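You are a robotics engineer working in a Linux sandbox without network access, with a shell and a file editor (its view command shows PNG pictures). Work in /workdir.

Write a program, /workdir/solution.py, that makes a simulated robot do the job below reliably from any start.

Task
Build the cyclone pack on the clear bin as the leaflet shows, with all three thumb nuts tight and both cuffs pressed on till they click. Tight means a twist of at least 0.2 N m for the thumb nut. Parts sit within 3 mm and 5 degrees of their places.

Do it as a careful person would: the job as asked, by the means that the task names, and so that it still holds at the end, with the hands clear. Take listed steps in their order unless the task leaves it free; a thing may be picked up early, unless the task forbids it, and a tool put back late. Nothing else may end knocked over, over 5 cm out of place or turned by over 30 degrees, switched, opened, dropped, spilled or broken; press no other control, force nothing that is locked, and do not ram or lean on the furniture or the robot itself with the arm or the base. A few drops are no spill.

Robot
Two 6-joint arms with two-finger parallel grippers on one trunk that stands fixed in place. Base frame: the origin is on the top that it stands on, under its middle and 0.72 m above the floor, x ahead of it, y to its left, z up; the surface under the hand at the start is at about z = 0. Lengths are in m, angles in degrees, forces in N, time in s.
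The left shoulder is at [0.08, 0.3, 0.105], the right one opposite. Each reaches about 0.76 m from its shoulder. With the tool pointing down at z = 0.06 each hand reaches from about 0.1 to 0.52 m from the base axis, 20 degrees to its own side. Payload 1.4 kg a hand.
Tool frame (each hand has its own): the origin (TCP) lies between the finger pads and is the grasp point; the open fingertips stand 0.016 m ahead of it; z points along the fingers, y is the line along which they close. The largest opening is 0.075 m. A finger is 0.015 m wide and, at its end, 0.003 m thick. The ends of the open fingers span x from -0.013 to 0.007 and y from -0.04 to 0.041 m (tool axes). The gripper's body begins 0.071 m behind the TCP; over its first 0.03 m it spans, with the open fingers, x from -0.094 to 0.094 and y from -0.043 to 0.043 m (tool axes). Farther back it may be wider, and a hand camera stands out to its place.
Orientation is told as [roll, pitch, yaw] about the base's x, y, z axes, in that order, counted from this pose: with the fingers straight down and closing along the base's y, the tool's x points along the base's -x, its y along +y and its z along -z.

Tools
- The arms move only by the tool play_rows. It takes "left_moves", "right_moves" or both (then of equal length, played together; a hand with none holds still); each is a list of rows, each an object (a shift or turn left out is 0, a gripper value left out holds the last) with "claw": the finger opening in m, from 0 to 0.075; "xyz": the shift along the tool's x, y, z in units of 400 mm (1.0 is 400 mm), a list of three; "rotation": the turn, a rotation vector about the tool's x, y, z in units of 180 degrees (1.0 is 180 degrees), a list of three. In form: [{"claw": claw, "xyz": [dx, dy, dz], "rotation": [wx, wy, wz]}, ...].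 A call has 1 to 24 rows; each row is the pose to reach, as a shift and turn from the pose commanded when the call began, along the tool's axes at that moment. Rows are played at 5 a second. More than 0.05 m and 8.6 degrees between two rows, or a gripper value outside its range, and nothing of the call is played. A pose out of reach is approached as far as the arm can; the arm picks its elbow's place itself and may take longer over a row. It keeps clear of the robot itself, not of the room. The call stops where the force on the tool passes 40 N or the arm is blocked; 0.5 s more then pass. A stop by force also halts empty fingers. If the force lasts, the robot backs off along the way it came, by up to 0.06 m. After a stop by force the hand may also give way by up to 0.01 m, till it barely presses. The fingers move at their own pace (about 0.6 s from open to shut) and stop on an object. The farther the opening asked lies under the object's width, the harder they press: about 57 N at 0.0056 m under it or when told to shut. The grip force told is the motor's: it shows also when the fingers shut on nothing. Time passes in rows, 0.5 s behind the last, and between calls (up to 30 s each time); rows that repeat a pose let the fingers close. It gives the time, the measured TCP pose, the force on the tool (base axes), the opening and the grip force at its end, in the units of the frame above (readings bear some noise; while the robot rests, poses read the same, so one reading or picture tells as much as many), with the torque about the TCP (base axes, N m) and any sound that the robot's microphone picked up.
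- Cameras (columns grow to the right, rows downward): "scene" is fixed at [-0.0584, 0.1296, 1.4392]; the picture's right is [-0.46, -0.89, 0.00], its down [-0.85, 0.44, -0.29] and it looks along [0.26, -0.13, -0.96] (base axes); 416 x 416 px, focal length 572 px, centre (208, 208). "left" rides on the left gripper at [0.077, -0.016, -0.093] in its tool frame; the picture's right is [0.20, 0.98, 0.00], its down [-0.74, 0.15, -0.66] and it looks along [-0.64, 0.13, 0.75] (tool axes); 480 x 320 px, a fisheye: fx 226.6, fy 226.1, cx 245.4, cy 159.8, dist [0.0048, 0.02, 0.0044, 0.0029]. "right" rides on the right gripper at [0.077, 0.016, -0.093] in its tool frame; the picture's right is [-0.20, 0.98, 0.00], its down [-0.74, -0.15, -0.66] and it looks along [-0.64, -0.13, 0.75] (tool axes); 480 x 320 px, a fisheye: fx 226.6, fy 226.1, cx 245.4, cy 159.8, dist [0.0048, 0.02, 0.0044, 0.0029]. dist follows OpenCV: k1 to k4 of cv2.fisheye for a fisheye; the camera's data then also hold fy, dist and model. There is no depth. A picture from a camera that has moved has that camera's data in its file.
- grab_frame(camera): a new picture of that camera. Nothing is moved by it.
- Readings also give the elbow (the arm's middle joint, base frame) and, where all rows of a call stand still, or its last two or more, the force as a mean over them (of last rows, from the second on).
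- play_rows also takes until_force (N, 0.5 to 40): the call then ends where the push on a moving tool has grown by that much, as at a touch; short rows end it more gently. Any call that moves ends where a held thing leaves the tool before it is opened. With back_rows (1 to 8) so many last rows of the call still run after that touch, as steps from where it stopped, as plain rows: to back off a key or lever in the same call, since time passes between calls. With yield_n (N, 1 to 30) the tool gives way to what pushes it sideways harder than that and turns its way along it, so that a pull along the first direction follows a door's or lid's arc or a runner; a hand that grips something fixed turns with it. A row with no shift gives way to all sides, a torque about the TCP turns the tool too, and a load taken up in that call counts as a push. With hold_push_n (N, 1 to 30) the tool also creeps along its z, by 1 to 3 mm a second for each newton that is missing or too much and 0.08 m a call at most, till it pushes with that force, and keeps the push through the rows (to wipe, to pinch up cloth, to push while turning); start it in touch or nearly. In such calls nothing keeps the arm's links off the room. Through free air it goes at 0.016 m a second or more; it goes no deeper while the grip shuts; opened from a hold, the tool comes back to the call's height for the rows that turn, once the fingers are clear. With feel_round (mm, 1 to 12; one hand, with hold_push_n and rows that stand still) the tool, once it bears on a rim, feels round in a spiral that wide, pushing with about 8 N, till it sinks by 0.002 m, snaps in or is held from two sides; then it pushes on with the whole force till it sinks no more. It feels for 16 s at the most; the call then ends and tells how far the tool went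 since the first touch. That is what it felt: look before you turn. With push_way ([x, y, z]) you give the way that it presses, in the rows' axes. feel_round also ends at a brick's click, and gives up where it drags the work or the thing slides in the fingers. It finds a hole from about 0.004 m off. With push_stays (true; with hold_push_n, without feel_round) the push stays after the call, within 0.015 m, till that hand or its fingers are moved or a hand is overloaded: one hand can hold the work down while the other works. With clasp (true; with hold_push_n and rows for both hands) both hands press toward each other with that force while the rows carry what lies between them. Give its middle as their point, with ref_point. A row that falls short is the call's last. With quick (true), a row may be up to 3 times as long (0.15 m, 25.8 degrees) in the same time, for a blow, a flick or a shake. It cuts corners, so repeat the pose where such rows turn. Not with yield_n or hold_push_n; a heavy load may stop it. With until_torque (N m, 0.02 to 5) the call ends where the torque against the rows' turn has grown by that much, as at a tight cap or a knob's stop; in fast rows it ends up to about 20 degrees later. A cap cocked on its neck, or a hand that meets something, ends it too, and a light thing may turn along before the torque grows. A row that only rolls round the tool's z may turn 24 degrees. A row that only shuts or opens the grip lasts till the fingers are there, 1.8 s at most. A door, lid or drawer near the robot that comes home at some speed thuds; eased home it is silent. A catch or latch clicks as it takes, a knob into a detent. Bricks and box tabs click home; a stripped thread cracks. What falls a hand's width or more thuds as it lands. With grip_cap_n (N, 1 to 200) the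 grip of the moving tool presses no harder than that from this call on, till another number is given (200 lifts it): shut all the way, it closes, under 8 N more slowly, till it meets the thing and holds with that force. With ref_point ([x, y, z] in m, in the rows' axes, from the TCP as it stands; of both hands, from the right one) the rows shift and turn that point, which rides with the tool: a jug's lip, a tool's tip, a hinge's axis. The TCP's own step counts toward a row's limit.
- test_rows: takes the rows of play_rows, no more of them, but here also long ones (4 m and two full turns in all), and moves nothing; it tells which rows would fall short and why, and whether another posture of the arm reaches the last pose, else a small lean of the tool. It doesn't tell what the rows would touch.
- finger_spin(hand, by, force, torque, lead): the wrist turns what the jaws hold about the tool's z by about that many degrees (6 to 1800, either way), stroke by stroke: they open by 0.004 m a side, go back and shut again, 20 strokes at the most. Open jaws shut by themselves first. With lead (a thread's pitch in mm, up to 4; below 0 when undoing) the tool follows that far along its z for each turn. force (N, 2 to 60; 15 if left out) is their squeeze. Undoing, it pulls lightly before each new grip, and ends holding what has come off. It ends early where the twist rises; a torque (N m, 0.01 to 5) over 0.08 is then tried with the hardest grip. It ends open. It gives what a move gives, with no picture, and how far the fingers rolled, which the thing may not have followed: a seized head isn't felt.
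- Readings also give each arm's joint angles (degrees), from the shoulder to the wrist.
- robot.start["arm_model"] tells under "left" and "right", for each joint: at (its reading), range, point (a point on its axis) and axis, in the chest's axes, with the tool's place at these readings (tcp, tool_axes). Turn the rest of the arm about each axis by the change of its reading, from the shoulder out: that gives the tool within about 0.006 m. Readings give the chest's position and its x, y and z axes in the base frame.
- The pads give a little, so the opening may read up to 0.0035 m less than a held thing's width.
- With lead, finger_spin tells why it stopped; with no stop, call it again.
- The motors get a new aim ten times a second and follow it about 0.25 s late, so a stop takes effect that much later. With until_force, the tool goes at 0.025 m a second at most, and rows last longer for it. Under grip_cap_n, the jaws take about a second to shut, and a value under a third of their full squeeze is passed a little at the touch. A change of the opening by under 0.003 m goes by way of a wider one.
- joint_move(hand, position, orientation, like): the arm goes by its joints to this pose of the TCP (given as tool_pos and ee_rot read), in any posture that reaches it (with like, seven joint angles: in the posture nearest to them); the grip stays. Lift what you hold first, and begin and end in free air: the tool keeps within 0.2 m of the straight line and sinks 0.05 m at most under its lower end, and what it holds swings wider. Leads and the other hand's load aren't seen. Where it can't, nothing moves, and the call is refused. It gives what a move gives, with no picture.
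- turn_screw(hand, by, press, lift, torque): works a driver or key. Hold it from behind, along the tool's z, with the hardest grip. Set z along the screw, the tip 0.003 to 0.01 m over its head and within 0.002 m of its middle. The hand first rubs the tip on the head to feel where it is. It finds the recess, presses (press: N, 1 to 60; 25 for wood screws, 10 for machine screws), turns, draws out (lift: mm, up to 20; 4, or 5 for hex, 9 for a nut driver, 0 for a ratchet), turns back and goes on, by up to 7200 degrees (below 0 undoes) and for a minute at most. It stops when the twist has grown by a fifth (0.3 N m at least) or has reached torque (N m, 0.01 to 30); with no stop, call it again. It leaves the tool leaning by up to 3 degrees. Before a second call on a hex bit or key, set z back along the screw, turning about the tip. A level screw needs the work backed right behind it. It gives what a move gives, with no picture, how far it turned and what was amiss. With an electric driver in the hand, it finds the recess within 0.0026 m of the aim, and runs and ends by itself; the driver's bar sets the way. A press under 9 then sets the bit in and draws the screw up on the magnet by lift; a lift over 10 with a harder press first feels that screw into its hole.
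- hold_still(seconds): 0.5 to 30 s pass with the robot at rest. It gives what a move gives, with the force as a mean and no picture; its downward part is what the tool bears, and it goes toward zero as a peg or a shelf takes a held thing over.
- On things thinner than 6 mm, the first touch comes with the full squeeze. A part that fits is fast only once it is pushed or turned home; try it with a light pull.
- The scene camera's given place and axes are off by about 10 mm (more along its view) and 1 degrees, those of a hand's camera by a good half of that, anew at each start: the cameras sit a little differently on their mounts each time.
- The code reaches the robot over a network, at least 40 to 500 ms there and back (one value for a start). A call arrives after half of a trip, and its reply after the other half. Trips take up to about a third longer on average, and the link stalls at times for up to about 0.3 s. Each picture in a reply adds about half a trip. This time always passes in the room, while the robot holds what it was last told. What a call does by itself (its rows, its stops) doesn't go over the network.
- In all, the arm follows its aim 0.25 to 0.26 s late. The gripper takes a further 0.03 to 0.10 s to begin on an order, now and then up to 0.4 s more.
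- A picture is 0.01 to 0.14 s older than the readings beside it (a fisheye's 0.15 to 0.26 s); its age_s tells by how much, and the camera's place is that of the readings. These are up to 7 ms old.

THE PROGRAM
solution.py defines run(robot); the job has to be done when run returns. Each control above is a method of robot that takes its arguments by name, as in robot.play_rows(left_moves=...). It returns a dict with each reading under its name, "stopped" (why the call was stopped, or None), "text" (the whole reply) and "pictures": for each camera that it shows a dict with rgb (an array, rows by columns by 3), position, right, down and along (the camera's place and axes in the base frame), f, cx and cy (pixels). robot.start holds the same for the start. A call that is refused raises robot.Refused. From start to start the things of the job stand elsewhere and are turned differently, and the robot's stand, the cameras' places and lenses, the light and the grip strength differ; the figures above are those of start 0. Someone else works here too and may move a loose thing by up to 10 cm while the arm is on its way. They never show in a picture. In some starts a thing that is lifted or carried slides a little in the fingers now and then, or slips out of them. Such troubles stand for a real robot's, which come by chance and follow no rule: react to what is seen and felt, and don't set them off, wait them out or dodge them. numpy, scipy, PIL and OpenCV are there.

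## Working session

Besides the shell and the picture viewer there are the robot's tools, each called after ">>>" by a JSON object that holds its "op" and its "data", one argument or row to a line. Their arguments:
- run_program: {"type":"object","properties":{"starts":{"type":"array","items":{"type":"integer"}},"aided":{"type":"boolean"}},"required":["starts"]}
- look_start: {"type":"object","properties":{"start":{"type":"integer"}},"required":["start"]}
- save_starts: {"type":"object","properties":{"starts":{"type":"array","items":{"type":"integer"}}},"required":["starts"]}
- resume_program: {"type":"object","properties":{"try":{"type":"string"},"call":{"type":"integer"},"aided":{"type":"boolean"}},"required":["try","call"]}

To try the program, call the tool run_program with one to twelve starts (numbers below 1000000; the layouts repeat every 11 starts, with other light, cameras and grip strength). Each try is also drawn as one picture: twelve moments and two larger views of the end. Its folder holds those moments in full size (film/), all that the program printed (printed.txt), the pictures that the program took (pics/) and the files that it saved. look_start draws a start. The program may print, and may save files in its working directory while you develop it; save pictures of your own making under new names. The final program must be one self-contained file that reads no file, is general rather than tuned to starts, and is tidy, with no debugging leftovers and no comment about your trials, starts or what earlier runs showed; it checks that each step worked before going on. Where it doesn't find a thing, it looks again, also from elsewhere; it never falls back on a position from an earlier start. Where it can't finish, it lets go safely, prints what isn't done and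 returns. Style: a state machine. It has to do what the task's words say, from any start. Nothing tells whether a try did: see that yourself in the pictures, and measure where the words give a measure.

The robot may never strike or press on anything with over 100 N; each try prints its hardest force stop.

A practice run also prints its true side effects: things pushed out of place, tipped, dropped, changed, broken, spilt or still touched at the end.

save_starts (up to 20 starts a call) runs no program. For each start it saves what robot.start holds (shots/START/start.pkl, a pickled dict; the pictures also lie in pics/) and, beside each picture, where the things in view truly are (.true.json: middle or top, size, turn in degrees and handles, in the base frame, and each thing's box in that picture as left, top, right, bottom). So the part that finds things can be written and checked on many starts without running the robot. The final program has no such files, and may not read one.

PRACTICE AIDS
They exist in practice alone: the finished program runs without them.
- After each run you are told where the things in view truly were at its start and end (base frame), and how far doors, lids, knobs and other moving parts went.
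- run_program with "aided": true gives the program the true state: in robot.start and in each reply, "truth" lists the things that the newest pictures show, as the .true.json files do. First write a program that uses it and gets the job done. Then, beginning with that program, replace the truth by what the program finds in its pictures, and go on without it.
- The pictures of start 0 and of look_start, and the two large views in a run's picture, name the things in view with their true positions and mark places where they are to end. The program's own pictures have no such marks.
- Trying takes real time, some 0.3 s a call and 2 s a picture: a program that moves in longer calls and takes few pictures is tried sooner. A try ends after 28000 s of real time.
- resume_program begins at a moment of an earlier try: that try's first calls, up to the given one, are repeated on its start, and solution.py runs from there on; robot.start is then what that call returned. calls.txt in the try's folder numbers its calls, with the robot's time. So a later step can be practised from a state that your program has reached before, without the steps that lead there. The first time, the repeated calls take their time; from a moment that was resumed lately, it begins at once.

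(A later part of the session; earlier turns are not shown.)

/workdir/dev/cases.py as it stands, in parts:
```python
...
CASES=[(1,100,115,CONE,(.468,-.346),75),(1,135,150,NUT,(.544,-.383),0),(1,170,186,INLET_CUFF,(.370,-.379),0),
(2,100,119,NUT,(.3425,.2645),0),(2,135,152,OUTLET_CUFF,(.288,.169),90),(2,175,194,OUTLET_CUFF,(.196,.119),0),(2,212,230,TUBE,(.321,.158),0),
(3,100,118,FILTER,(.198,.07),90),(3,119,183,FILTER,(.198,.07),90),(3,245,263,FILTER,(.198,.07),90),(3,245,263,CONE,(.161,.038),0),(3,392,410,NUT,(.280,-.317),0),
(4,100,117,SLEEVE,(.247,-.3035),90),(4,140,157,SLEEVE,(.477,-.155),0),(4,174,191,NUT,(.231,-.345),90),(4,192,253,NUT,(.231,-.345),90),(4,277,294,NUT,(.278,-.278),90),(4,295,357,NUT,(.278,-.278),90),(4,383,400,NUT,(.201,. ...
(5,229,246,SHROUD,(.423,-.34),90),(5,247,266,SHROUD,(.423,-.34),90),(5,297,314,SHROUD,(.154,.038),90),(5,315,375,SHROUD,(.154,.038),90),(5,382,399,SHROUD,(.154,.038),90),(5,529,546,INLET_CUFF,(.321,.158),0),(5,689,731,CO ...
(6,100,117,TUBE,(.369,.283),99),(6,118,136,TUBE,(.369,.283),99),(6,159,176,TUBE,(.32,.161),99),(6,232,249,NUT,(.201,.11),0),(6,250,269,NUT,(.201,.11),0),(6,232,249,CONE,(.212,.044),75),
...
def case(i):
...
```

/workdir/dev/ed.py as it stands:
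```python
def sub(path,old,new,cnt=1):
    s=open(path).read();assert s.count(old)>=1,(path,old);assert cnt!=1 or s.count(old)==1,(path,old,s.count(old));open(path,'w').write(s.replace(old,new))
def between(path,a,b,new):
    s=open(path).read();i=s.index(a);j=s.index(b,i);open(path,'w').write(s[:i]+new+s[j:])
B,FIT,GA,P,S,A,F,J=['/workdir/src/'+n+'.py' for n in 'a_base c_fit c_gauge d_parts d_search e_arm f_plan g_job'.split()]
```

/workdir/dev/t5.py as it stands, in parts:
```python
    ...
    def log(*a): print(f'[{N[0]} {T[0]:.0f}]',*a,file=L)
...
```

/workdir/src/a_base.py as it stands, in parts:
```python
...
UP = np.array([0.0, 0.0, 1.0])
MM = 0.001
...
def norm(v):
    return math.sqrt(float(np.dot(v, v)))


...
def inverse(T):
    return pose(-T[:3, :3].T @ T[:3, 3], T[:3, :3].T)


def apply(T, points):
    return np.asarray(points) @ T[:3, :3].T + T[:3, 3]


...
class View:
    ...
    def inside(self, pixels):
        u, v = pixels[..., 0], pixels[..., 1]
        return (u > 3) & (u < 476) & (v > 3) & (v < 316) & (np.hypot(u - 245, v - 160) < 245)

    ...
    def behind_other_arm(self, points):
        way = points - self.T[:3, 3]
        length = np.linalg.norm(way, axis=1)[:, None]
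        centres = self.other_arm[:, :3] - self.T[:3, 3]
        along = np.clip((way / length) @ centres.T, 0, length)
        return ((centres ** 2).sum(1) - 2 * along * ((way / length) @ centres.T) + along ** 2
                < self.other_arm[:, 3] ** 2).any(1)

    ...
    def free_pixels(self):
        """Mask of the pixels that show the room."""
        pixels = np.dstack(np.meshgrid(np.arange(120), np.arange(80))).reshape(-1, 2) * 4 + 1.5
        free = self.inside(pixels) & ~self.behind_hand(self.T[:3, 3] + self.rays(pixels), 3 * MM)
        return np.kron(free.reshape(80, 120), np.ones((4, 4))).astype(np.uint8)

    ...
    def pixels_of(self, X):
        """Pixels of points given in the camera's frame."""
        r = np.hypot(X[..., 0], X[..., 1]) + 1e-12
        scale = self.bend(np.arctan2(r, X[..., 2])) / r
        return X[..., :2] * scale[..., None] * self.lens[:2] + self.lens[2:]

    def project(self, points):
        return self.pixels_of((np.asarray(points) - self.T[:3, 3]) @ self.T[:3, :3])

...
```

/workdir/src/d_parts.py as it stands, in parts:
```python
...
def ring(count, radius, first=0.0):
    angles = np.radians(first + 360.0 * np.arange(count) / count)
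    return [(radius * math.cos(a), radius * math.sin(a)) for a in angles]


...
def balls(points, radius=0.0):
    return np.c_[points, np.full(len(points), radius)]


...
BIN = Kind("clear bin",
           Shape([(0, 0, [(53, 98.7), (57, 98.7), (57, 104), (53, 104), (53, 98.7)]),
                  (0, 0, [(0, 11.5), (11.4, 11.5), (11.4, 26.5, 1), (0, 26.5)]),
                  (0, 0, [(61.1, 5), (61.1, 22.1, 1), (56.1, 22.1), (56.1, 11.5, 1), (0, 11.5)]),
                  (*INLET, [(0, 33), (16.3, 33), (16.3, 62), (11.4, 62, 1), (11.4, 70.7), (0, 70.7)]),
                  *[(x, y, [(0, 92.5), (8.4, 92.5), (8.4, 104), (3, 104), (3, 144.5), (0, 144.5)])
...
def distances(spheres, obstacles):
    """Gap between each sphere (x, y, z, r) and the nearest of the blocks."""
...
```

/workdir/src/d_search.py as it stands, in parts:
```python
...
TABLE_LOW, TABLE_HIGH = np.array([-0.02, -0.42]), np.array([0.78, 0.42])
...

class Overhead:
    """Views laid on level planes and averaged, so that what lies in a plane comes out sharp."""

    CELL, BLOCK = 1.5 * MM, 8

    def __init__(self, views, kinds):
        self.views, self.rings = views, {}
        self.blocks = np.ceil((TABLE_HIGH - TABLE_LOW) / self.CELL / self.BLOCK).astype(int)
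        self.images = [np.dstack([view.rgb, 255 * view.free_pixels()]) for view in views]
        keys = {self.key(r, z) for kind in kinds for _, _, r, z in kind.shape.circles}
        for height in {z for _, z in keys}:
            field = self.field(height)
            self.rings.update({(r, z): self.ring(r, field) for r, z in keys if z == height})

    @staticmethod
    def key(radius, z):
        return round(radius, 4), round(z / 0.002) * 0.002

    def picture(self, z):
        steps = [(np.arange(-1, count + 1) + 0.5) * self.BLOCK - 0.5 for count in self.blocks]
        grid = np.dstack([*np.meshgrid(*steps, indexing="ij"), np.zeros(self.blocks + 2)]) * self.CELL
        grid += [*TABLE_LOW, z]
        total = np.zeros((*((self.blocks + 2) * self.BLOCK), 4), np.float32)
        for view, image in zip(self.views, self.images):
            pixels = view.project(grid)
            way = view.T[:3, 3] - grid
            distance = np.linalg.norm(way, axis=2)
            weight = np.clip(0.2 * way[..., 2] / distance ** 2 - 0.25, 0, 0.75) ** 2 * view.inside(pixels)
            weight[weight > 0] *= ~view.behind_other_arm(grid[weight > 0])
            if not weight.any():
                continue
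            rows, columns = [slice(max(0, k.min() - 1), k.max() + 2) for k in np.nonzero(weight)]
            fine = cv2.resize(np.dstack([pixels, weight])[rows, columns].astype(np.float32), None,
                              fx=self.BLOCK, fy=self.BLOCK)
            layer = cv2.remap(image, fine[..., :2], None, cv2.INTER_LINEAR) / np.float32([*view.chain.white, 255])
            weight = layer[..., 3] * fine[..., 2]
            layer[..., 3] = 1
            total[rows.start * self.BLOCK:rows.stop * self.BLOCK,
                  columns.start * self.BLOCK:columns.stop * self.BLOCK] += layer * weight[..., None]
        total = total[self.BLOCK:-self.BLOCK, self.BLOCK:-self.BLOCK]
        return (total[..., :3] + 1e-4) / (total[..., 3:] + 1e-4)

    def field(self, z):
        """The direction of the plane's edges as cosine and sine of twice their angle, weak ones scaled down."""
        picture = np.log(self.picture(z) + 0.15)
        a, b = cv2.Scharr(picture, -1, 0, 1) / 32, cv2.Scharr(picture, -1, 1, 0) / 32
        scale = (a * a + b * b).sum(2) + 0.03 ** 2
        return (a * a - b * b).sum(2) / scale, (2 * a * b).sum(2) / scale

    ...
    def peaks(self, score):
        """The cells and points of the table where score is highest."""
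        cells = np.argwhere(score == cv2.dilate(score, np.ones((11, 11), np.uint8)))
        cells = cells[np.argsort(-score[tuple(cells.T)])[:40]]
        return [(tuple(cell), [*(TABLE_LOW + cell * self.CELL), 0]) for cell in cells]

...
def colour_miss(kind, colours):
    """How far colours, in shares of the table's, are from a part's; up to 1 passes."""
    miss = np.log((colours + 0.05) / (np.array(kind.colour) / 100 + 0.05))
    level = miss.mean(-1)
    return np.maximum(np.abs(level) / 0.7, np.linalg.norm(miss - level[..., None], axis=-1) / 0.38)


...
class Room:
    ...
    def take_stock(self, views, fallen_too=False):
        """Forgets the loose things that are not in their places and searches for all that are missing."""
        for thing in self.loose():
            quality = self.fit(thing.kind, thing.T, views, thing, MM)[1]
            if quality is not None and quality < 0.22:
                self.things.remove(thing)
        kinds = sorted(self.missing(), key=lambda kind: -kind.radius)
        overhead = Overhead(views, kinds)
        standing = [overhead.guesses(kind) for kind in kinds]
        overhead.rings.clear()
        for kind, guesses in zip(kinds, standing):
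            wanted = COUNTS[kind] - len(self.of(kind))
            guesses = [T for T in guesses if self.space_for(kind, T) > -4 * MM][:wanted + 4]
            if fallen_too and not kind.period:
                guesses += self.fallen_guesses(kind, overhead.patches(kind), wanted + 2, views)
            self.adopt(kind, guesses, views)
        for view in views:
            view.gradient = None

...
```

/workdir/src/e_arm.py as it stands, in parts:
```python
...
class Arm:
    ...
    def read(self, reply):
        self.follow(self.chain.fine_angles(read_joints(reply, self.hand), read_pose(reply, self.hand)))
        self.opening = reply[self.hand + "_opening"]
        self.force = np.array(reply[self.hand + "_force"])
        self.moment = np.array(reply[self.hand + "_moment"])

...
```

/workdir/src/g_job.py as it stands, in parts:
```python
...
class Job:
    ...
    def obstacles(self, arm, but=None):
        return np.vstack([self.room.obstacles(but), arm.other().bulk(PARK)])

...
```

```bash
cd /workdir; cat dev/cases.py dev/r8.py dev/dv.py; cat dev/drops.txt
```

```text
# (start, first call, last call, kind, xy, lean) of searches in run 023
CASES=[(1,100,115,CONE,(.468,-.346),75),(1,135,150,NUT,(.544,-.383),0),(1,170,186,INLET_CUFF,(.370,-.379),0),
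(2,100,119,NUT,(.3425,.2645),0),(2,135,152,OUTLET_CUFF,(.288,.169),90),(2,175,194,OUTLET_CUFF,(.196,.119),0),(2,212,230,TUBE,(.321,.158),0),
(3,100,118,FILTER,(.198,.07),90),(3,119,183,FILTER,(.198,.07),90),(3,245,263,FILTER,(.198,.07),90),(3,245,263,CONE,(.161,.038),0),(3,392,410,NUT,(.280,-.317),0),
(4,100,117,SLEEVE,(.247,-.3035),90),(4,140,157,SLEEVE,(.477,-.155),0),(4,174,191,NUT,(.231,-.345),90),(4,192,253,NUT,(.231,-.345),90),(4,277,294,NUT,(.278,-.278),90),(4,295,357,NUT,(.278,-.278),90),(4,383,400,NUT,(.201,.164),180),(4,419,436,OUTLET_CUFF,(.240,-.321),0),
(5,229,246,SHROUD,(.423,-.34),90),(5,247,266,SHROUD,(.423,-.34),90),(5,297,314,SHROUD,(.154,.038),90),(5,315,375,SHROUD,(.154,.038),90),(5,382,399,SHROUD,(.154,.038),90),(5,529,546,INLET_CUFF,(.321,.158),0),(5,689,731,CONE,(.478,-.32),0),
(6,100,117,TUBE,(.369,.283),99),(6,118,136,TUBE,(.369,.283),99),(6,159,176,TUBE,(.32,.161),99),(6,232,249,NUT,(.201,.11),0),(6,250,269,NUT,(.201,.11),0),(6,232,249,CONE,(.212,.044),75),
(7,99,116,NUT,(.224,-.117),90),(7,132,149,FILTER,(.161,-.118),0),
(8,104,121,OUTLET_CUFF,(.128,.114),0),(8,122,142,OUTLET_CUFF,(.128,.114),0),(8,161,178,SHROUD,(.162,.041),90),(8,179,216,SHROUD,(.162,.041),90),
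(9,133,150,CONE,(.36,-.274),75),(10,99,116,NUT,(.478,.117),0),(10,156,173,SLEEVE,(.161,.118),0)]
def case(i):
    n,a,b,kind,xy,lean=CASES[i]
    fs=[f for f in sorted(glob.glob(f'/workdir/runs/023_start{n}/state*.pkl'),key=num) if num(f)<=a+2]
    job=load(fs[-1])[2];V=[v for v in views_in('023',n,a,b,job)];R=job.room
    R.things=[t for t in R.things if not(t.kind is kind and norm(t.middle()[:2]-xy)<0.02)]
    for k,t in enumerate(list(R.things)):
        if any(o is not t and o.kind.width and t.kind.width and norm(o.middle()[:2]-t.middle()[:2])<0.012 for o in R.things[:k]): R.things.remove(t)
    if kind not in R.missing(): R.things.remove(min(R.of(kind),key=lambda t:norm(t.middle()[:2]-xy)))
    return job,R,V,kind,np.array(xy),lean
exec(open('/workdir/dev/dv.py').read());exec(open('/workdir/dev/cases.py').read())
for i,c in enumerate(CASES):
    if c[5] in(0,180): continue
    job,R,V,kind,xy,lean=case(i);O=Overhead(V,[]);Ps=O.patches(kind)
    gaps=distances(balls([T[:3,3]+UP*kind.width/2 for T in Ps]),R.obstacles());Ps=[T for T,g in zip(Ps,gaps) if g>.25*kind.width]
    d=[norm(T[:2,3]-xy) for T in Ps];k=int(np.argmin(d))
    best=[]
    for yaw in range(0,360,20):
        T=pose([*xy,0],yaw_turn(yaw))@kind.leaning(kind.lying)
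        for reach in(9,6,4):
            m=apply(T,UP*kind.height/2);W=nearest(V,m,6);f=fit_shapes([(kind.shape,T)],W,[reach*MM,reach*MM,.1*MM,0,0,.15],pose(m),R.bodies(),reach);T=f.T@T
        best.append((f.quality,f.count,yaw,T))
    best.sort(key=lambda b:-b[0]);q,cnt,_,T=best[0];opp=[b for b in best if b[3][:3,2]@T[:3,2]<-.7]
    pts=apply(T,[(x,y,kind.tips+4*MM) for x,y in ring(8,.4*kind.width)]);col=np.vstack([sample(v.rgb,v.project(pts[in_sight(v,pts,R.bodies())]))/v.chain.white for v in V]);col=np.median(col,0)
    print(i,c[0],kind.name[-8:],len(V),len(W),'rank',k,'off',round(d[k]*1e3),'q',round(q,2),cnt,'opp',opp and (round(opp[0][0],2),opp[0][1]),'col',(col*100).round(),round(float(colour_miss(kind,col)),2),flush=True)
import os,glob,pickle,sys
os.environ['OPENBLAS_NUM_THREADS']='1'
for f in sorted(glob.glob('/workdir/src/*.py')): exec(compile(open(f).read(),f,'exec'),globals())
np.set_printoptions(suppress=True,linewidth=200)
def oldviews(path,chains=None):
    log=pickle.load(open(path,'rb'));st=log[0][2]
    chains=chains or {h:Chain(st['arm_model'][h],np.array(st['chest position'])) for h in HANDS}
    V=[];last=st;dr={h:np.zeros(6) for h in HANDS}
    for k,c,r in log:
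        if k!='pic':
            for h in HANDS:
                d=read_joints(r,h)-read_joints(last,h); dr[h]=np.where(abs(d)>0.004,np.sign(d),dr[h])
            last=r;continue
        if c!='scene': V.append(View(r['pictures'][c],c,chains[c],read_joints(last,c),dr[c],last[c+'_opening']))
    return st,chains,V
def oldmasks(V):
    masks={}
    for h in HANDS:
        g=np.array([cv2.cvtColor(v.rgb,cv2.COLOR_RGB2GRAY) for v in V if v.hand==h])
        masks[h]=cv2.erode((np.percentile(g,85,axis=0)>95).astype(np.uint8),np.ones((9,9),np.uint8))
    return masks
class Crop:
    """upright pinhole crop around a point"""
    def __init__(s,v,c,half,n=400):
        s.v=v;s.c=np.array(c,float);e=v.T[:3,3];s.D=norm(s.c-e);z=(s.c-e)/s.D;x=np.cross(z,UP);x/=norm(x);y=np.cross(z,x)
        s.R=np.c_[x,y,z];s.n=n;s.k=n/2/half
        g=(np.arange(n)-n/2+0.5)/s.k;P=s.c+g[None,:,None]*x+g[:,None,None]*y
        uv=v.project(P).astype(np.float32);s.im=cv2.remap(v.rgb[:,:,::-1],uv[...,0],uv[...,1],cv2.INTER_CUBIC)
        s.el=np.degrees(np.arcsin(-z[2]))
    def px(s,P):
        X=(np.asarray(P)-s.v.T[:3,3])@s.R;return X[...,:2]/X[...,2:]*s.D*s.k+s.n/2-0.5
    def dots(s,P,col=(0,255,0),r=0):
        for u in s.px(P).reshape(-1,2):
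            if abs(u).max()<5000: cv2.circle(s.im,(int(round(u[0])),int(round(u[1]))),r,col,-1)
    def gamma(s,g): s.im=(255*(s.im/255.)**g).astype(np.uint8)
    def text(s,t): cv2.putText(s.im,t,(3,14),0,0.45,(0,255,255),1)
def sheet(ims,cols,out='/workdir/v/a.png'):
    ims=list(ims);H=max(i.shape[0] for i in ims);W=max(i.shape[1] for i in ims)
    ims=[cv2.copyMakeBorder(i,0,H-i.shape[0],0,W-i.shape[1],0) for i in ims]
    while len(ims)%cols: ims.append(ims[0]*0)
    cv2.imwrite(out,np.vstack([np.hstack(ims[i:i+cols]) for i in range(0,len(ims),cols)]))
exec(open('/workdir/dev/t_common.py').read())
def survey(n,run='020'):
    arms,V,TR=load(f'/workdir/runs/{run}_start{n}/log.pkl');W=[]
    for a in arms.values(): a.chain.errors=Chain.ERROR_MEAN.copy()
    for v in V: v.recalibrate()
    for t in TR:
        K=[k for k in KN.values() if k.name==t['name']]
        if K:
            T=pose([*t['centre'][:2],0],yaw_turn(t['yaw']+90));T=T@pose([-0.0111*(K[0].period==120),0,0])
            if not any(w.kind is K[0] and norm(w.T[:3,3]-T[:3,3])<0.004 for w in W): W.append(Thing(K[0],T))
    return arms,V,W
num=lambda f:int(''.join(c for c in os.path.basename(f) if c.isdigit()))
def first_state(run,n):
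    f=min(glob.glob(f'/workdir/runs/{run}_start{n}/state*.pkl'),key=num);c,_,job=load(f);V=[]
    for g in sorted(glob.glob(f'/workdir/runs/{run}_start{n}/views/*.pkl'),key=num):
        if num(g)<=c:
            v=load(g)[2];v.chain=job.rig.arms[v.hand].chain;v.recalibrate();V.append(v)
    return job,V
def state_at(run,n,c):
    f=min((f for f in glob.glob(f'/workdir/runs/{run}_start{n}/state*.pkl') if num(f)>=c),key=num);return load(f)[2]
def views_in(run,n,a,b,job=None):
    V=[]
    for g in sorted(glob.glob(f'/workdir/runs/{run}_start{n}/views/*.pkl'),key=num):
        if a<=num(g)<=b:
            v=load(g)[2];v.call=num(g)
            if job: v.chain=job.rig.arms[v.hand].chain;v.recalibrate()
            V.append(v)
    return V
def overlay(v,kind,T,half=None,n=200):
    C=Crop(v,apply(T,UP*kind.height/2),half or max(kind.radius*1.5,kind.height*0.8),n);C.gamma(0.8)
    p,_=kind.shape.edges(apply(inverse(T),v.T[:3,3]));p=apply(T,p);C.dots(p[~hidden_by([(kind.shape,T)],p,v.T[:3,3])]);C.text(str(getattr(v,'call','')));return C.im
def nearest(V,p,k):
    p=np.array(p,float);return sorted([v for v in V if v.shows(p[None])[0]],key=lambda v:norm(v.T[:3,3]-p))[:k]
DROPS={1:[('cone',0,.12),('nut',65,.06),('green',65,.06)],2:[('nut',0,.2),('yellow',65,.06),('tube',0,.15)],3:[('filter',65,.06),('cone',0,.15),('nut',0,.15)],4:[('sleeve',65,.06),('nut',65,.1),('yellow',0,.2)],5:[('shroud',60,.06),('green',0,.2),('cone',0,.1)],6:[('tube',45,.06),('nut',0,.2),('lid',0,.2)],7:[('nut',75,.03),('gasket',0,.2),('filter',0,.2)],8:[('yellow',65,.1),('shroud',0,.2),('nut',65,.08)],9:[('green',65,.1),('plate',0,.2),('cone',0,.2)],10:[('nut',0,.25),('sleeve',0,.2),('carrier',0,.2)]}
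```

```bash
cd /workdir; cat src/c_fit.py | sed -n 1,226p
```

```text
# ---------------------------------------------------------------- shapes and their outlines

class Shape:
    """A rigid thing made of turned solids and boxes; measures are in mm.

    A solid is (x, y, profile). Its profile runs through points (r, z) with the material on the
    left; a third entry marks a rim that shows even where it is no outline. Holes (x, y, r) go
    through flat faces. A box is (low corner, high corner); the edges of the first one's top show.
    """

    def __init__(self, solids, holes=(), boxes=()):
        walls, rims, circles = [], [], []
        for x, y, profile in solids:
            normals = []
            for a, b in zip(profile, profile[1:]):
                length = math.hypot(b[0] - a[0], b[1] - a[1]) + 1e-9
                normals.append(((b[1] - a[1]) / length, (a[0] - b[0]) / length))
                walls.append((x, y, a[0], a[1], b[0], b[1]))
            for k, corner in enumerate(profile):
                closed = profile[0][:2] == profile[-1][:2]
                if corner[0] <= 0 or (closed and k == len(profile) - 1):
                    continue
                before = normals[k - 1] if k or closed else normals[0]
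                after = normals[min(k, len(normals) - 1)]
                shows = len(corner) > 2
                if not shows and before[0] * after[1] - before[1] * after[0] <= 0.01:
                    continue
                if max(before[1], after[1]) > 0.5:
                    circles.append((x, y, *corner[:2]))
                count = int(min(72, max(14, 2.2 * corner[0])))
                for angle in (np.arange(count) + 0.5) * 2 * math.pi / count:
                    c, s = math.cos(angle), math.sin(angle)
                    rims.append((x + corner[0] * c, y + corner[0] * s, corner[1], -s, c, 0,
                                 before[0] * c, before[0] * s, before[1],
                                 after[0] * c, after[0] * s, after[1], shows))
        for (x0, y0, _), (x1, y1, z) in boxes[:1]:
            rims += [(x, y, z, 1, 0, 0, *[0] * 6, 1) for x in np.arange(x0 + 2, x1, 4) for y in (y0, y1)]
            rims += [(x, y, z, 0, 1, 0, *[0] * 6, 1) for y in np.arange(y0 + 2, y1, 4) for x in (x0, x1)]
        self.boxes = np.array(boxes, float).reshape(-1, 2, 3) * MM
        rims = np.array(rims, float).reshape(-1, 13)
        self.rim_points, self.rim_ways = rims[:, :3] * MM, rims[:, 3:6]
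        self.rim_faces, self.rim_shows = (rims[:, 6:9], rims[:, 9:12]), rims[:, 12] > 0
        walls = np.array(walls, float).reshape(-1, 6) * MM
        flat = np.abs(walls[:, 5] - walls[:, 3]) < 1e-6
        self.flats, self.slopes = walls[flat], walls[~flat]
        self.holes = np.array(holes, float).reshape(-1, 3) * MM
        self.height = self.rim_points[:, 2].max()
        self.radius = np.linalg.norm(self.rim_points[:, :2], axis=1).max() + MM
        sides = []
        for x, y, r0, z0, r1, z1 in self.slopes[self.slopes[:, 5] > self.slopes[:, 3] + 4.5 * MM]:
            count = int((z1 - z0) / (2.2 * MM))
            for share in (np.arange(count) + 0.5) / count:
                sides.append((x, y, r0 + share * (r1 - r0), z0 + share * (z1 - z0), (r1 - r0) / (z1 - z0)))
        self.sides = np.array(sides).reshape(-1, 5)
        circles = np.array([c for c in circles if c[2] > 3.1]) * MM
        tops = np.c_[circles[:, 0] + 0.6 * circles[:, 2], circles[:, 1] + 0.8 * circles[:, 2], circles[:, 3]]
        self.circles = circles[~self.hides(tops, 100 * UP)]

    def edges(self, eye):
        """Points and directions of the edges that would show from eye if nothing hid them."""
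        sight = eye - self.rim_points
        facing = [(sight * face).sum(1) for face in self.rim_faces]
        keep = self.rim_shows | (facing[0] * facing[1] < 0)
        points, ways = [self.rim_points[keep]], [self.rim_ways[keep]]
        x, y, r, z, slope = self.sides.T
        cosine = (r + slope * (eye[2] - z)) / (np.hypot(eye[0] - x, eye[1] - y) + 1e-9)
        keep = np.abs(cosine) < 0.97
        for sign in (-1, 1):
            angle = np.arctan2(eye[1] - y, eye[0] - x) + sign * np.arccos(np.clip(cosine, -1, 1))
            c, s = np.cos(angle), np.sin(angle)
            points.append(np.c_[x + r * c, y + r * s, z][keep])
            ways.append(np.c_[slope * c, slope * s, np.ones_like(c)][keep])
        return np.concatenate(points), np.concatenate(ways)

    def hides(self, points, eye):
        """Whether the shape lies between each point and eye."""
        way = eye - points
        way /= np.linalg.norm(way, axis=1)[:, None]
        px, py, pz = points.T[:, :, None]
        dx, dy, dz = way.T[:, :, None]
        near = 0.6 * MM
        x, y, r0, z0, r1, _ = self.flats.T
        s = (z0 - pz) / np.where(np.abs(dz) < 1e-9, 1e-9, dz)
        X, Y = px + s * dx, py + s * dy
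        r = np.hypot(X - x, Y - y)
        hit = (s > near) & ((r - r0) * (r - r1) < 0)
        if len(self.holes):
            i, j = np.nonzero(hit)
            hx, hy, hr = self.holes.T
            hit[i, j] = ~(np.hypot(X[i, j, None] - hx, Y[i, j, None] - hy) < hr).any(1)
        hidden = hit.any(1)
        x, y, r0, z0, r1, z1 = self.slopes.T
        slope = (r1 - r0) / (z1 - z0)
        radius = r0 + slope * (pz - z0) - 0.05 * MM * np.sign(z1 - z0)
        a = dx * dx + dy * dy - (slope * dz) ** 2
        a = np.where(np.abs(a) < 1e-9, 1e-9, a)
        b = (px - x) * dx + (py - y) * dy - radius * slope * dz
        disc = b * b - a * ((px - x) ** 2 + (py - y) ** 2 - radius ** 2)
        root = np.sqrt(np.maximum(disc, 0))
        for s in ((-b - root) / a, (-b + root) / a):
            z = pz + s * dz
            hidden |= ((disc > 0) & (s > near) & ((z - z0) * (z - z1) < 0)).any(1)
        for box in self.boxes:
            s = (box[:, None] - points) / (way + 1e-12)
            hidden |= np.maximum(s.min(0).max(1), near) < s.max(0).min(1)
        return hidden


def hidden_by(bodies, points, eye):
    """Whether any of the bodies (shape, pose) lies between each point and eye."""
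    hidden = np.zeros(len(points), bool)
    way = eye - points
    length = np.linalg.norm(way, axis=1)
    for shape, T in bodies:
        offset = apply(T, [0, 0, shape.height / 2]) - points
        along = np.clip((offset * way).sum(1) / length ** 2, 0, 1)
        reach = math.hypot(shape.radius, shape.height / 2)
        rows = np.flatnonzero(~hidden & (np.linalg.norm(offset - along[:, None] * way, axis=1) < reach))
        if len(rows):
            back = inverse(T)
            hidden[rows] = shape.hides(apply(back, points[rows]), apply(back, eye))
    return hidden


def sample(image, pixels):
    """Bilinear samples of an image at an array of pixels."""
    pixels = np.asarray(pixels, np.float32)
    flat = pixels.reshape(-1, 2)
    if not len(flat):
        return np.zeros(pixels.shape[:-1] + image.shape[2:], image.dtype)
    padded = np.zeros((-(-len(flat) // 512) * 512, 2), np.float32)
    padded[:len(flat)] = flat
    values = cv2.remap(image, padded.reshape(-1, 512, 2), None, cv2.INTER_LINEAR)
    return values.reshape((-1,) + image.shape[2:])[:len(flat)].reshape(pixels.shape[:-1] + image.shape[2:])


class Trace:
    """The edges of a shape that show in one view, and the picture's edges beside them."""

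    STEP = 0.5

    def __init__(self, view, shape, T, others=(), reach=4.0):
        self.view = view
        eye = view.T[:3, 3]
        points, ways = shape.edges(apply(inverse(T), eye))
        pixels = view.project(apply(T, points))
        keep = np.flatnonzero(view.shows(apply(T, points)))
        keep = keep[~hidden_by([(shape, T), *others], apply(T, points[keep]), eye)]
        self.points, self.pixels = points[keep], pixels[keep]
        along = view.project(apply(T, self.points + 0.1 * MM * ways[keep])) - self.pixels
        along /= np.linalg.norm(along, axis=1)[:, None] + 1e-12
        self.normals = np.c_[-along[:, 1], along[:, 0]]
        self.offsets = np.arange(-reach - self.STEP, reach + self.STEP + 0.01, self.STEP)
        spots = self.pixels[:, None, :] + self.offsets[:, None] * self.normals[:, None, :]
        slopes = sample(view.slopes(), spots).reshape(len(keep), len(self.offsets), 2, 3) / 20
        across = np.linalg.norm(np.einsum("nkac,na->nkc", slopes, self.normals), axis=2)
        sideways = np.linalg.norm(np.einsum("nkac,na->nkc", slopes, along), axis=2)
        left, middle, right = across[:, :-2], across[:, 1:-1], across[:, 2:]
        peak = (middle > left) & (middle >= right) & (middle > 1.3 * sideways[:, 1:-1])
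        peak &= view.inside(spots[:, 1:-1])
        bend = np.minimum(left + right - 2 * middle, -1e-6)
        self.found = self.offsets[1:-1] + self.STEP * np.clip(0.5 * (left - right) / bend, -0.5, 0.5)
        strength = np.where(peak, middle, 0)
        self.trust = strength ** 2 / (strength ** 2 + 5.0 ** 2)
        self.trust *= np.sqrt(strength / (strength.max(1, keepdims=True, initial=0) + 1e-6))

    def moved(self, T):
        """How far each edge point has moved across its edge when the shape is at T."""
        return ((self.view.project(apply(T, self.points)) - self.pixels) * self.normals).sum(1)

    def match(self, moved, width):
        """Distance to the likeliest picture edge and the weight that it deserves."""
        miss = self.found - moved[:, None]
        weight = self.trust / (1 + (miss / width) ** 2) ** 2
        rows, best = np.arange(len(miss)), weight.argmax(1)
        return miss[rows, best], weight[rows, best]


class Fit:
    """Result of a fit: the motion, the share of edges found, their number and what stays unsure."""

    def __init__(self, T, quality, count, spread, step):
        self.T, self.quality, self.count, self.spread, self.step = T, quality, count, spread, step


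def fit_shapes(bodies, views, spread, frame, others=(), reach=4.0, start=None):
    """Finds the one motion that lays the bodies (shape, pose) on the edges in the views.

    spread tells how large it may be: three shifts and three turns in the axes of frame.
    The search begins at start. The result's T is the motion.
    """
    spread = np.maximum(np.array(spread, float), 1e-7)
    free = np.flatnonzero(spread > 1e-6)
    back = inverse(frame)

    def motion(x):
        return frame @ pose(x[:3], turn(x[3:])) @ back

    x = np.zeros(6) if start is None else np.array(start, float)
    quality, count, H = 0.0, 0, np.diag(spread[free] ** -2.0)
    for span, widths in ((reach, (0.7 * reach, 0.5 * reach, 0.35 * reach, 1.2)), (2.5, (1.2, 0.9, 0.7, 0.7))):
        moved = [(shape, motion(x) @ T) for shape, T in bodies]
        traces = [(Trace(view, shape, T, [*others, *moved[:k], *moved[k + 1:]], span), bodies[k][1])
                  for view in views for k, (shape, T) in enumerate(moved)]
        traces = [(trace, T) for trace, T in traces if len(trace.points) >= 6]
        if not traces:
            return Fit(motion(x), 0.0, 0, spread, x)
        count = sum(len(trace.points) for trace, _ in traces)
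        J = np.stack([np.concatenate([trace.moved(motion(x + 1e-5 * np.eye(6)[k]) @ T) for trace, T in traces])
                      for k in free], 1) * 1e5
        traces = [trace for trace, _ in traces]
        bounds = np.cumsum([len(trace.points) for trace in traces])[:-1]
        share = np.concatenate([np.full(len(t.points), min(1.0, 80 / len(t.points))) for t in traces])
        begun = x.copy()
        for width in np.repeat(widths, 2):
            shifts = np.split(J @ (x - begun)[free], bounds)
            miss, weight = map(np.concatenate, zip(*[t.match(m, width) for t, m in zip(traces, shifts)]))
            quality = float(weight.mean())
            weight = weight * share / max(0.6, 0.6 * width) ** 2
            H = J.T @ (J * weight[:, None]) + np.diag(spread[free] ** -2.0)
            x[free] += np.linalg.solve(H, J.T @ (weight * miss) - x[free] / spread[free] ** 2)
    left = np.zeros(6)
    left[free] = np.sqrt(np.diag(np.linalg.inv(H)))
    return Fit(motion(x), quality, count, left, x)
```

```bash
cd /workdir; cat > /tmp/e1.py <<'EOF'
exec(open('/workdir/dev/ed.py').read())
between(S,'class Overhead:','    @staticmethod','''def open_pixels(view, things):
    """Mask of the pixels that show neither the hand nor one of the things that hide what is behind them."""
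    mask = view.free_pixels()
    for thing in things:
        points = apply(inverse(view.T) @ thing.T, thing.kind.skin)
        outline = view.pixels_of(points[points[:, 2] > 0])
        if len(outline) and thing.kind is not BIN:
            cv2.fillConvexPoly(mask, cv2.convexHull(np.round(outline).astype(np.int32)), 0)
    return mask


class Overhead:
    """Views laid on level planes and averaged, so that what lies in a plane comes out sharp."""

    CELL, BLOCK = 1.5 * MM, 8

    def __init__(self, views, kinds, things):
        self.views, self.rings = views, {}
        self.blocks = np.ceil((TABLE_HIGH - TABLE_LOW) / self.CELL / self.BLOCK).astype(int)
        self.masks = [open_pixels(view, things) for view in views]
        keys = {self.key(r, z) for kind in kinds for _, _, r, z in kind.shape.circles}
        for height in {z for _, z in keys}:
            field = self.field(height)
            self.rings.update({(r, z): self.ring(r, field) for r, z in keys if z == height})

''')
between(S,'    def picture(self, z):','    def field(self','''    def picture(self, z, paint, blank):
        """The mean of what paint makes of the views' colours, on the plane z; blank where no view shows it."""
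        steps = [(np.arange(-1, count + 1) + 0.5) * self.BLOCK - 0.5 for count in self.blocks]
        grid = np.dstack([*np.meshgrid(*steps, indexing="ij"), np.zeros(self.blocks + 2)]) * self.CELL
        grid += [*TABLE_LOW, z]
        total = np.zeros((*((self.blocks + 2) * self.BLOCK), len(blank) + 1), np.float32)
        for view, mask in zip(self.views, self.masks):
            pixels = view.project(grid)
            way = view.T[:3, 3] - grid
            distance = np.linalg.norm(way, axis=2)
            weight = np.clip(0.2 * way[..., 2] / distance ** 2 - 0.25, 0, 0.75) ** 2 * view.inside(pixels)
            weight[weight > 0] *= ~view.behind_other_arm(grid[weight > 0])
            if not weight.any():
                continue
            rows, columns = [slice(max(0, k.min() - 1), k.max() + 2) for k in np.nonzero(weight)]
            fine = cv2.resize(np.dstack([pixels, weight])[rows, columns].astype(np.float32), None,
                              fx=self.BLOCK, fy=self.BLOCK)
            image = np.dstack([paint(view.rgb / np.float32(view.chain.white)), mask]).astype(np.float32)
            layer = cv2.remap(image, fine[..., :2], None, cv2.INTER_LINEAR)
            weight = layer[..., -1] * fine[..., 2]
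            layer[..., -1] = 1
            total[rows.start * self.BLOCK:rows.stop * self.BLOCK,
                  columns.start * self.BLOCK:columns.stop * self.BLOCK] += layer * weight[..., None]
        total = total[self.BLOCK:-self.BLOCK, self.BLOCK:-self.BLOCK]
        return (total[..., :-1] + np.float32(blank)) / (total[..., -1:] + self.PRIOR)

''')
sub(S,'CELL, BLOCK = 1.5 * MM, 8','CELL, BLOCK, PRIOR = 1.5 * MM, 8, 1e-4')
sub(S,'total[..., :-1] + np.float32(blank))','total[..., :-1] + self.PRIOR * np.float32(blank))')
sub(S,'np.log(self.picture(z) + 0.15)','np.log(self.picture(z, np.asarray, (1, 1, 1)) + 0.15)')
sub(S,'Overhead(views, kinds)','Overhead(views, kinds, self.things)')
EOF
python3 /tmp/e1.py
cat > dev/r9.py <<'EOF'
exec(open('/workdir/dev/dv.py').read());exec(open('/workdir/dev/cases.py').read())
def busy(c,s=2.0):
    g=np.log(c.mean(2)+0.15).astype(np.float32);a=np.hypot(cv2.Scharr(g,-1,1,0),cv2.Scharr(g,-1,0,1))/32
    return cv2.GaussianBlur(a,(0,0),s)
def like(kind,c): return np.exp(-colour_miss(kind,c)**2)
res={}
for i,c in enumerate(CASES):
    job,R,V,kind,xy,lean=case(i);O=Overhead(V,[],R.things);z=kind.width/2
    def paint(c):
        l=like(kind,c);b=busy(c);b=b*b/(b*b+0.02**2);b4=busy(c,4);b4=b4*b4/(b4*b4+0.02**2)
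        return np.dstack([l,l*b,l*b4])
    maps={'mean':like(kind,O.picture(z,np.asarray,(1,1,1)))}
    for pr in (1e-4,0.05,0.3):
        O.PRIOR=pr;P=O.picture(z,paint,(0,0,0))
        for k,n in enumerate(('l','lb','lb4')): maps[f'{n}{pr}']=P[...,k]
    out=[]
    for name,m in maps.items():
        Ps=np.array([p for _,p in O.peaks(cv2.GaussianBlur(m.astype(np.float32),(0,0),0.35*kind.width/O.CELL))])
        gaps=distances(balls(Ps+UP*z),R.obstacles());Ps=Ps[gaps>.25*kind.width]
        d=np.linalg.norm(Ps[:,:2]-xy,axis=1);k=int(np.argmax(d<0.03)) if (d<.03).any() else -1
        res.setdefault(name,[]).append((k,d[k]*1e3));out.append(f'{k:2d}/{min(99,d[k]*1e3):2.0f}')
    if i==0: print(list(maps))
    print(f'{i:2d}',kind.name[-6:],f'{lean:3d}',' '.join(out),flush=True)
EOF
time python3 dev/r9.py
```

```text
['mean', 'l0.0001', 'lb0.0001', 'lb40.0001', 'l0.05', 'lb0.05', 'lb40.05', 'l0.3', 'lb0.3', 'lb40.3']
 0 e cone  75  0/ 7  0/ 7  0/ 9  0/ 9  0/ 7  0/ 9  0/ 7  0/ 5  0/ 7  0/ 7
 1 mb nut   0  3/ 2  3/ 2  3/ 4  3/ 4  0/ 2  0/ 4  0/ 4  0/ 4  0/ 4  0/ 4
 2 t cuff   0  0/ 7  0/ 8  0/ 7  0/ 7  0/ 5  0/ 3  0/ 3  0/ 5  0/ 5  0/ 4
 3 mb nut   0  8/ 4  8/ 4  9/ 4 10/ 4  4/ 5  3/ 5  3/ 5  2/ 7  2/ 7  2/ 7
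 4 t cuff  90  0/ 1  0/ 1  0/ 2  0/ 2  0/ 1  0/ 2  0/ 2  0/ 1  0/ 2  0/ 2
 5 t cuff   0  0/ 3  0/ 2  0/ 1  0/ 1  0/ 2  0/ 1  0/ 1  0/ 2  0/ 1  0/ 1
 6 t tube   0  0/ 1  0/ 1  0/ 3  0/ 3  0/ 1  0/ 3  0/ 3  0/ 1  0/ 3  0/ 3
 7 filter  90  3/25  4/24  2/ 7  2/ 9  4/23  0/ 7  0/ 9 -1/99  0/ 7  0/ 7
 8 filter  90  2/12  4/17  1/ 8  2/ 8  1/17  0/ 8  0/10  0/19  0/10  0/11
 9 filter  90  3/10  3/13  1/ 5  1/ 5  2/13  0/ 5  0/ 5  2/12  0/ 5  0/ 5
10 e cone   0  0/ 2  0/ 4  0/ 4  0/ 4  0/ 4  0/ 4  0/ 4  0/ 4  0/ 4  0/ 4
11 mb nut   0  4/ 2  3/ 2  4/ 2  5/ 2  2/ 2  1/ 2  1/ 2  0/ 2  0/ 2  0/ 2
12 sleeve  90  0/ 5  0/ 5  0/11  0/10  0/ 5  0/11  0/10  0/ 5  0/11  0/10
13 sleeve   0  0/ 6  0/ 8  0/ 7  0/ 7  0/ 8  0/ 8  0/ 8  0/ 8  0/ 8  0/ 8
14 mb nut  90  5/ 2  5/ 2  2/ 2  5/ 2  1/ 2  0/ 2  0/ 2  0/ 2  0/ 2  0/ 2
15 mb nut  90  2/ 1  2/ 2  2/ 2  2/ 2  3/ 1  0/ 2  0/ 2  5/ 1  3/ 1  6/ 1
16 mb nut  90  3/ 3  3/ 3  3/ 3  4/ 3  0/ 3  0/ 3  0/ 3  0/ 3  0/ 3  0/ 3
17 mb nut  90  3/ 4  5/ 4  3/ 5  3/ 4  3/ 4  0/ 4  1/ 4  2/ 4  0/ 4  0/ 4
18 mb nut 180  6/ 1  6/ 1  3/ 1  3/ 1  2/ 1  0/ 1  0/ 1  1/ 1  0/ 1  0/ 1
19 t cuff   0  0/ 2  0/ 4  0/ 4  0/ 4  0/ 4  0/ 4  0/ 4  0/ 4  0/ 4  0/ 4
20 shroud  90  2/22  2/22  0/ 4  0/ 4  0/19  0/ 4  0/ 4 -1/99  0/ 4  0/ 4
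21 shroud  90  2/10  2/ 4  0/ 3  0/ 3  4/21  0/ 7  0/ 9 -1/99  0/15  0/16
22 shroud  90  1/27  2/29  0/ 9  0/ 9  0/29  0/ 9  0/ 9  0/28  0/ 9  0/ 9
23 shroud  90 -1/99 -1/99  0/ 9  0/ 9 -1/99  0/11  0/11 -1/99  0/15  0/16
24 shroud  90 -1/99 -1/99  0/11  0/11  0/23  0/11  0/11  0/17  0/ 9  0/ 9
25 t cuff   0  0/ 1  0/ 3  0/ 3  0/ 3  0/ 3  0/ 3  0/ 3  0/ 3  0/ 3  0/ 3
26 e cone   0  1/24  1/21  1/27  1/23  2/15  0/17  0/15 21/12 11/11 12/12
27 t tube  99  0/12  0/ 8  0/12  0/12  0/ 8  0/12  0/12  0/10  0/12  0/12
28 t tube  99  0/13  0/15  0/19  0/19  0/ 7  0/17  0/15  0/ 3  0/12  0/10
29 t tube  99  0/ 9  0/ 9  0/ 9  0/12  0/ 9  0/ 9  0/12  0/ 9  0/10  0/12
30 mb nut   0  5/ 1  5/ 1  7/ 1  6/ 1  1/ 1  0/ 1  1/ 1  0/ 1  0/ 1  0/ 1
31 mb nut   0  3/ 1  5/ 1  2/ 1  3/ 1  0/ 1  0/ 1  0/ 1  0/ 1  0/ 1  0/ 1
32 e cone  75  0/12  0/12  0/ 9  0/ 9  0/ 9  0/ 9  0/ 9  0/ 9  0/ 7  0/ 7
33 mb nut  90  3/ 7  5/ 6  3/ 6  5/ 6  2/ 6  0/ 6  2/ 6  1/ 5  0/ 5  1/ 5
34 filter   0  5/ 3  2/ 3  0/ 3  0/ 3  0/ 3  0/ 3  0/ 3  0/ 3  0/ 3  0/ 3
35 t cuff   0  0/ 4  0/ 3  0/ 3  0/ 3  0/ 3  0/ 3  0/ 3  0/ 2  0/ 2  0/ 2
36 t cuff   0  0/ 4  0/ 6  0/ 6  0/ 6  0/ 6  0/ 6  0/ 6  0/ 4  0/ 4  0/ 6
37 shroud  90  4/22  3/22  3/15  4/15  0/27  0/16  0/16 -1/99  0/20  0/22
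38 shroud  90  0/25  1/26  0/10  0/11  1/26  0/ 9  0/10 -1/99  0/11  0/11
39 e cone  75  0/17  0/16  0/16  0/16  0/16  0/16  0/16  0/16  0/16  0/16
40 mb nut   0  5/ 0  6/ 0  4/ 0  5/ 0  1/ 2  2/ 0  1/ 2  1/ 2  2/ 2  1/ 2
41 sleeve   0  0/ 5  0/ 3  0/ 2  0/ 4  0/ 3  0/ 2  0/ 4  0/ 3  0/ 2  0/ 2
real	1m28.807s
user	1m19.443s
sys	0m1.642s
```

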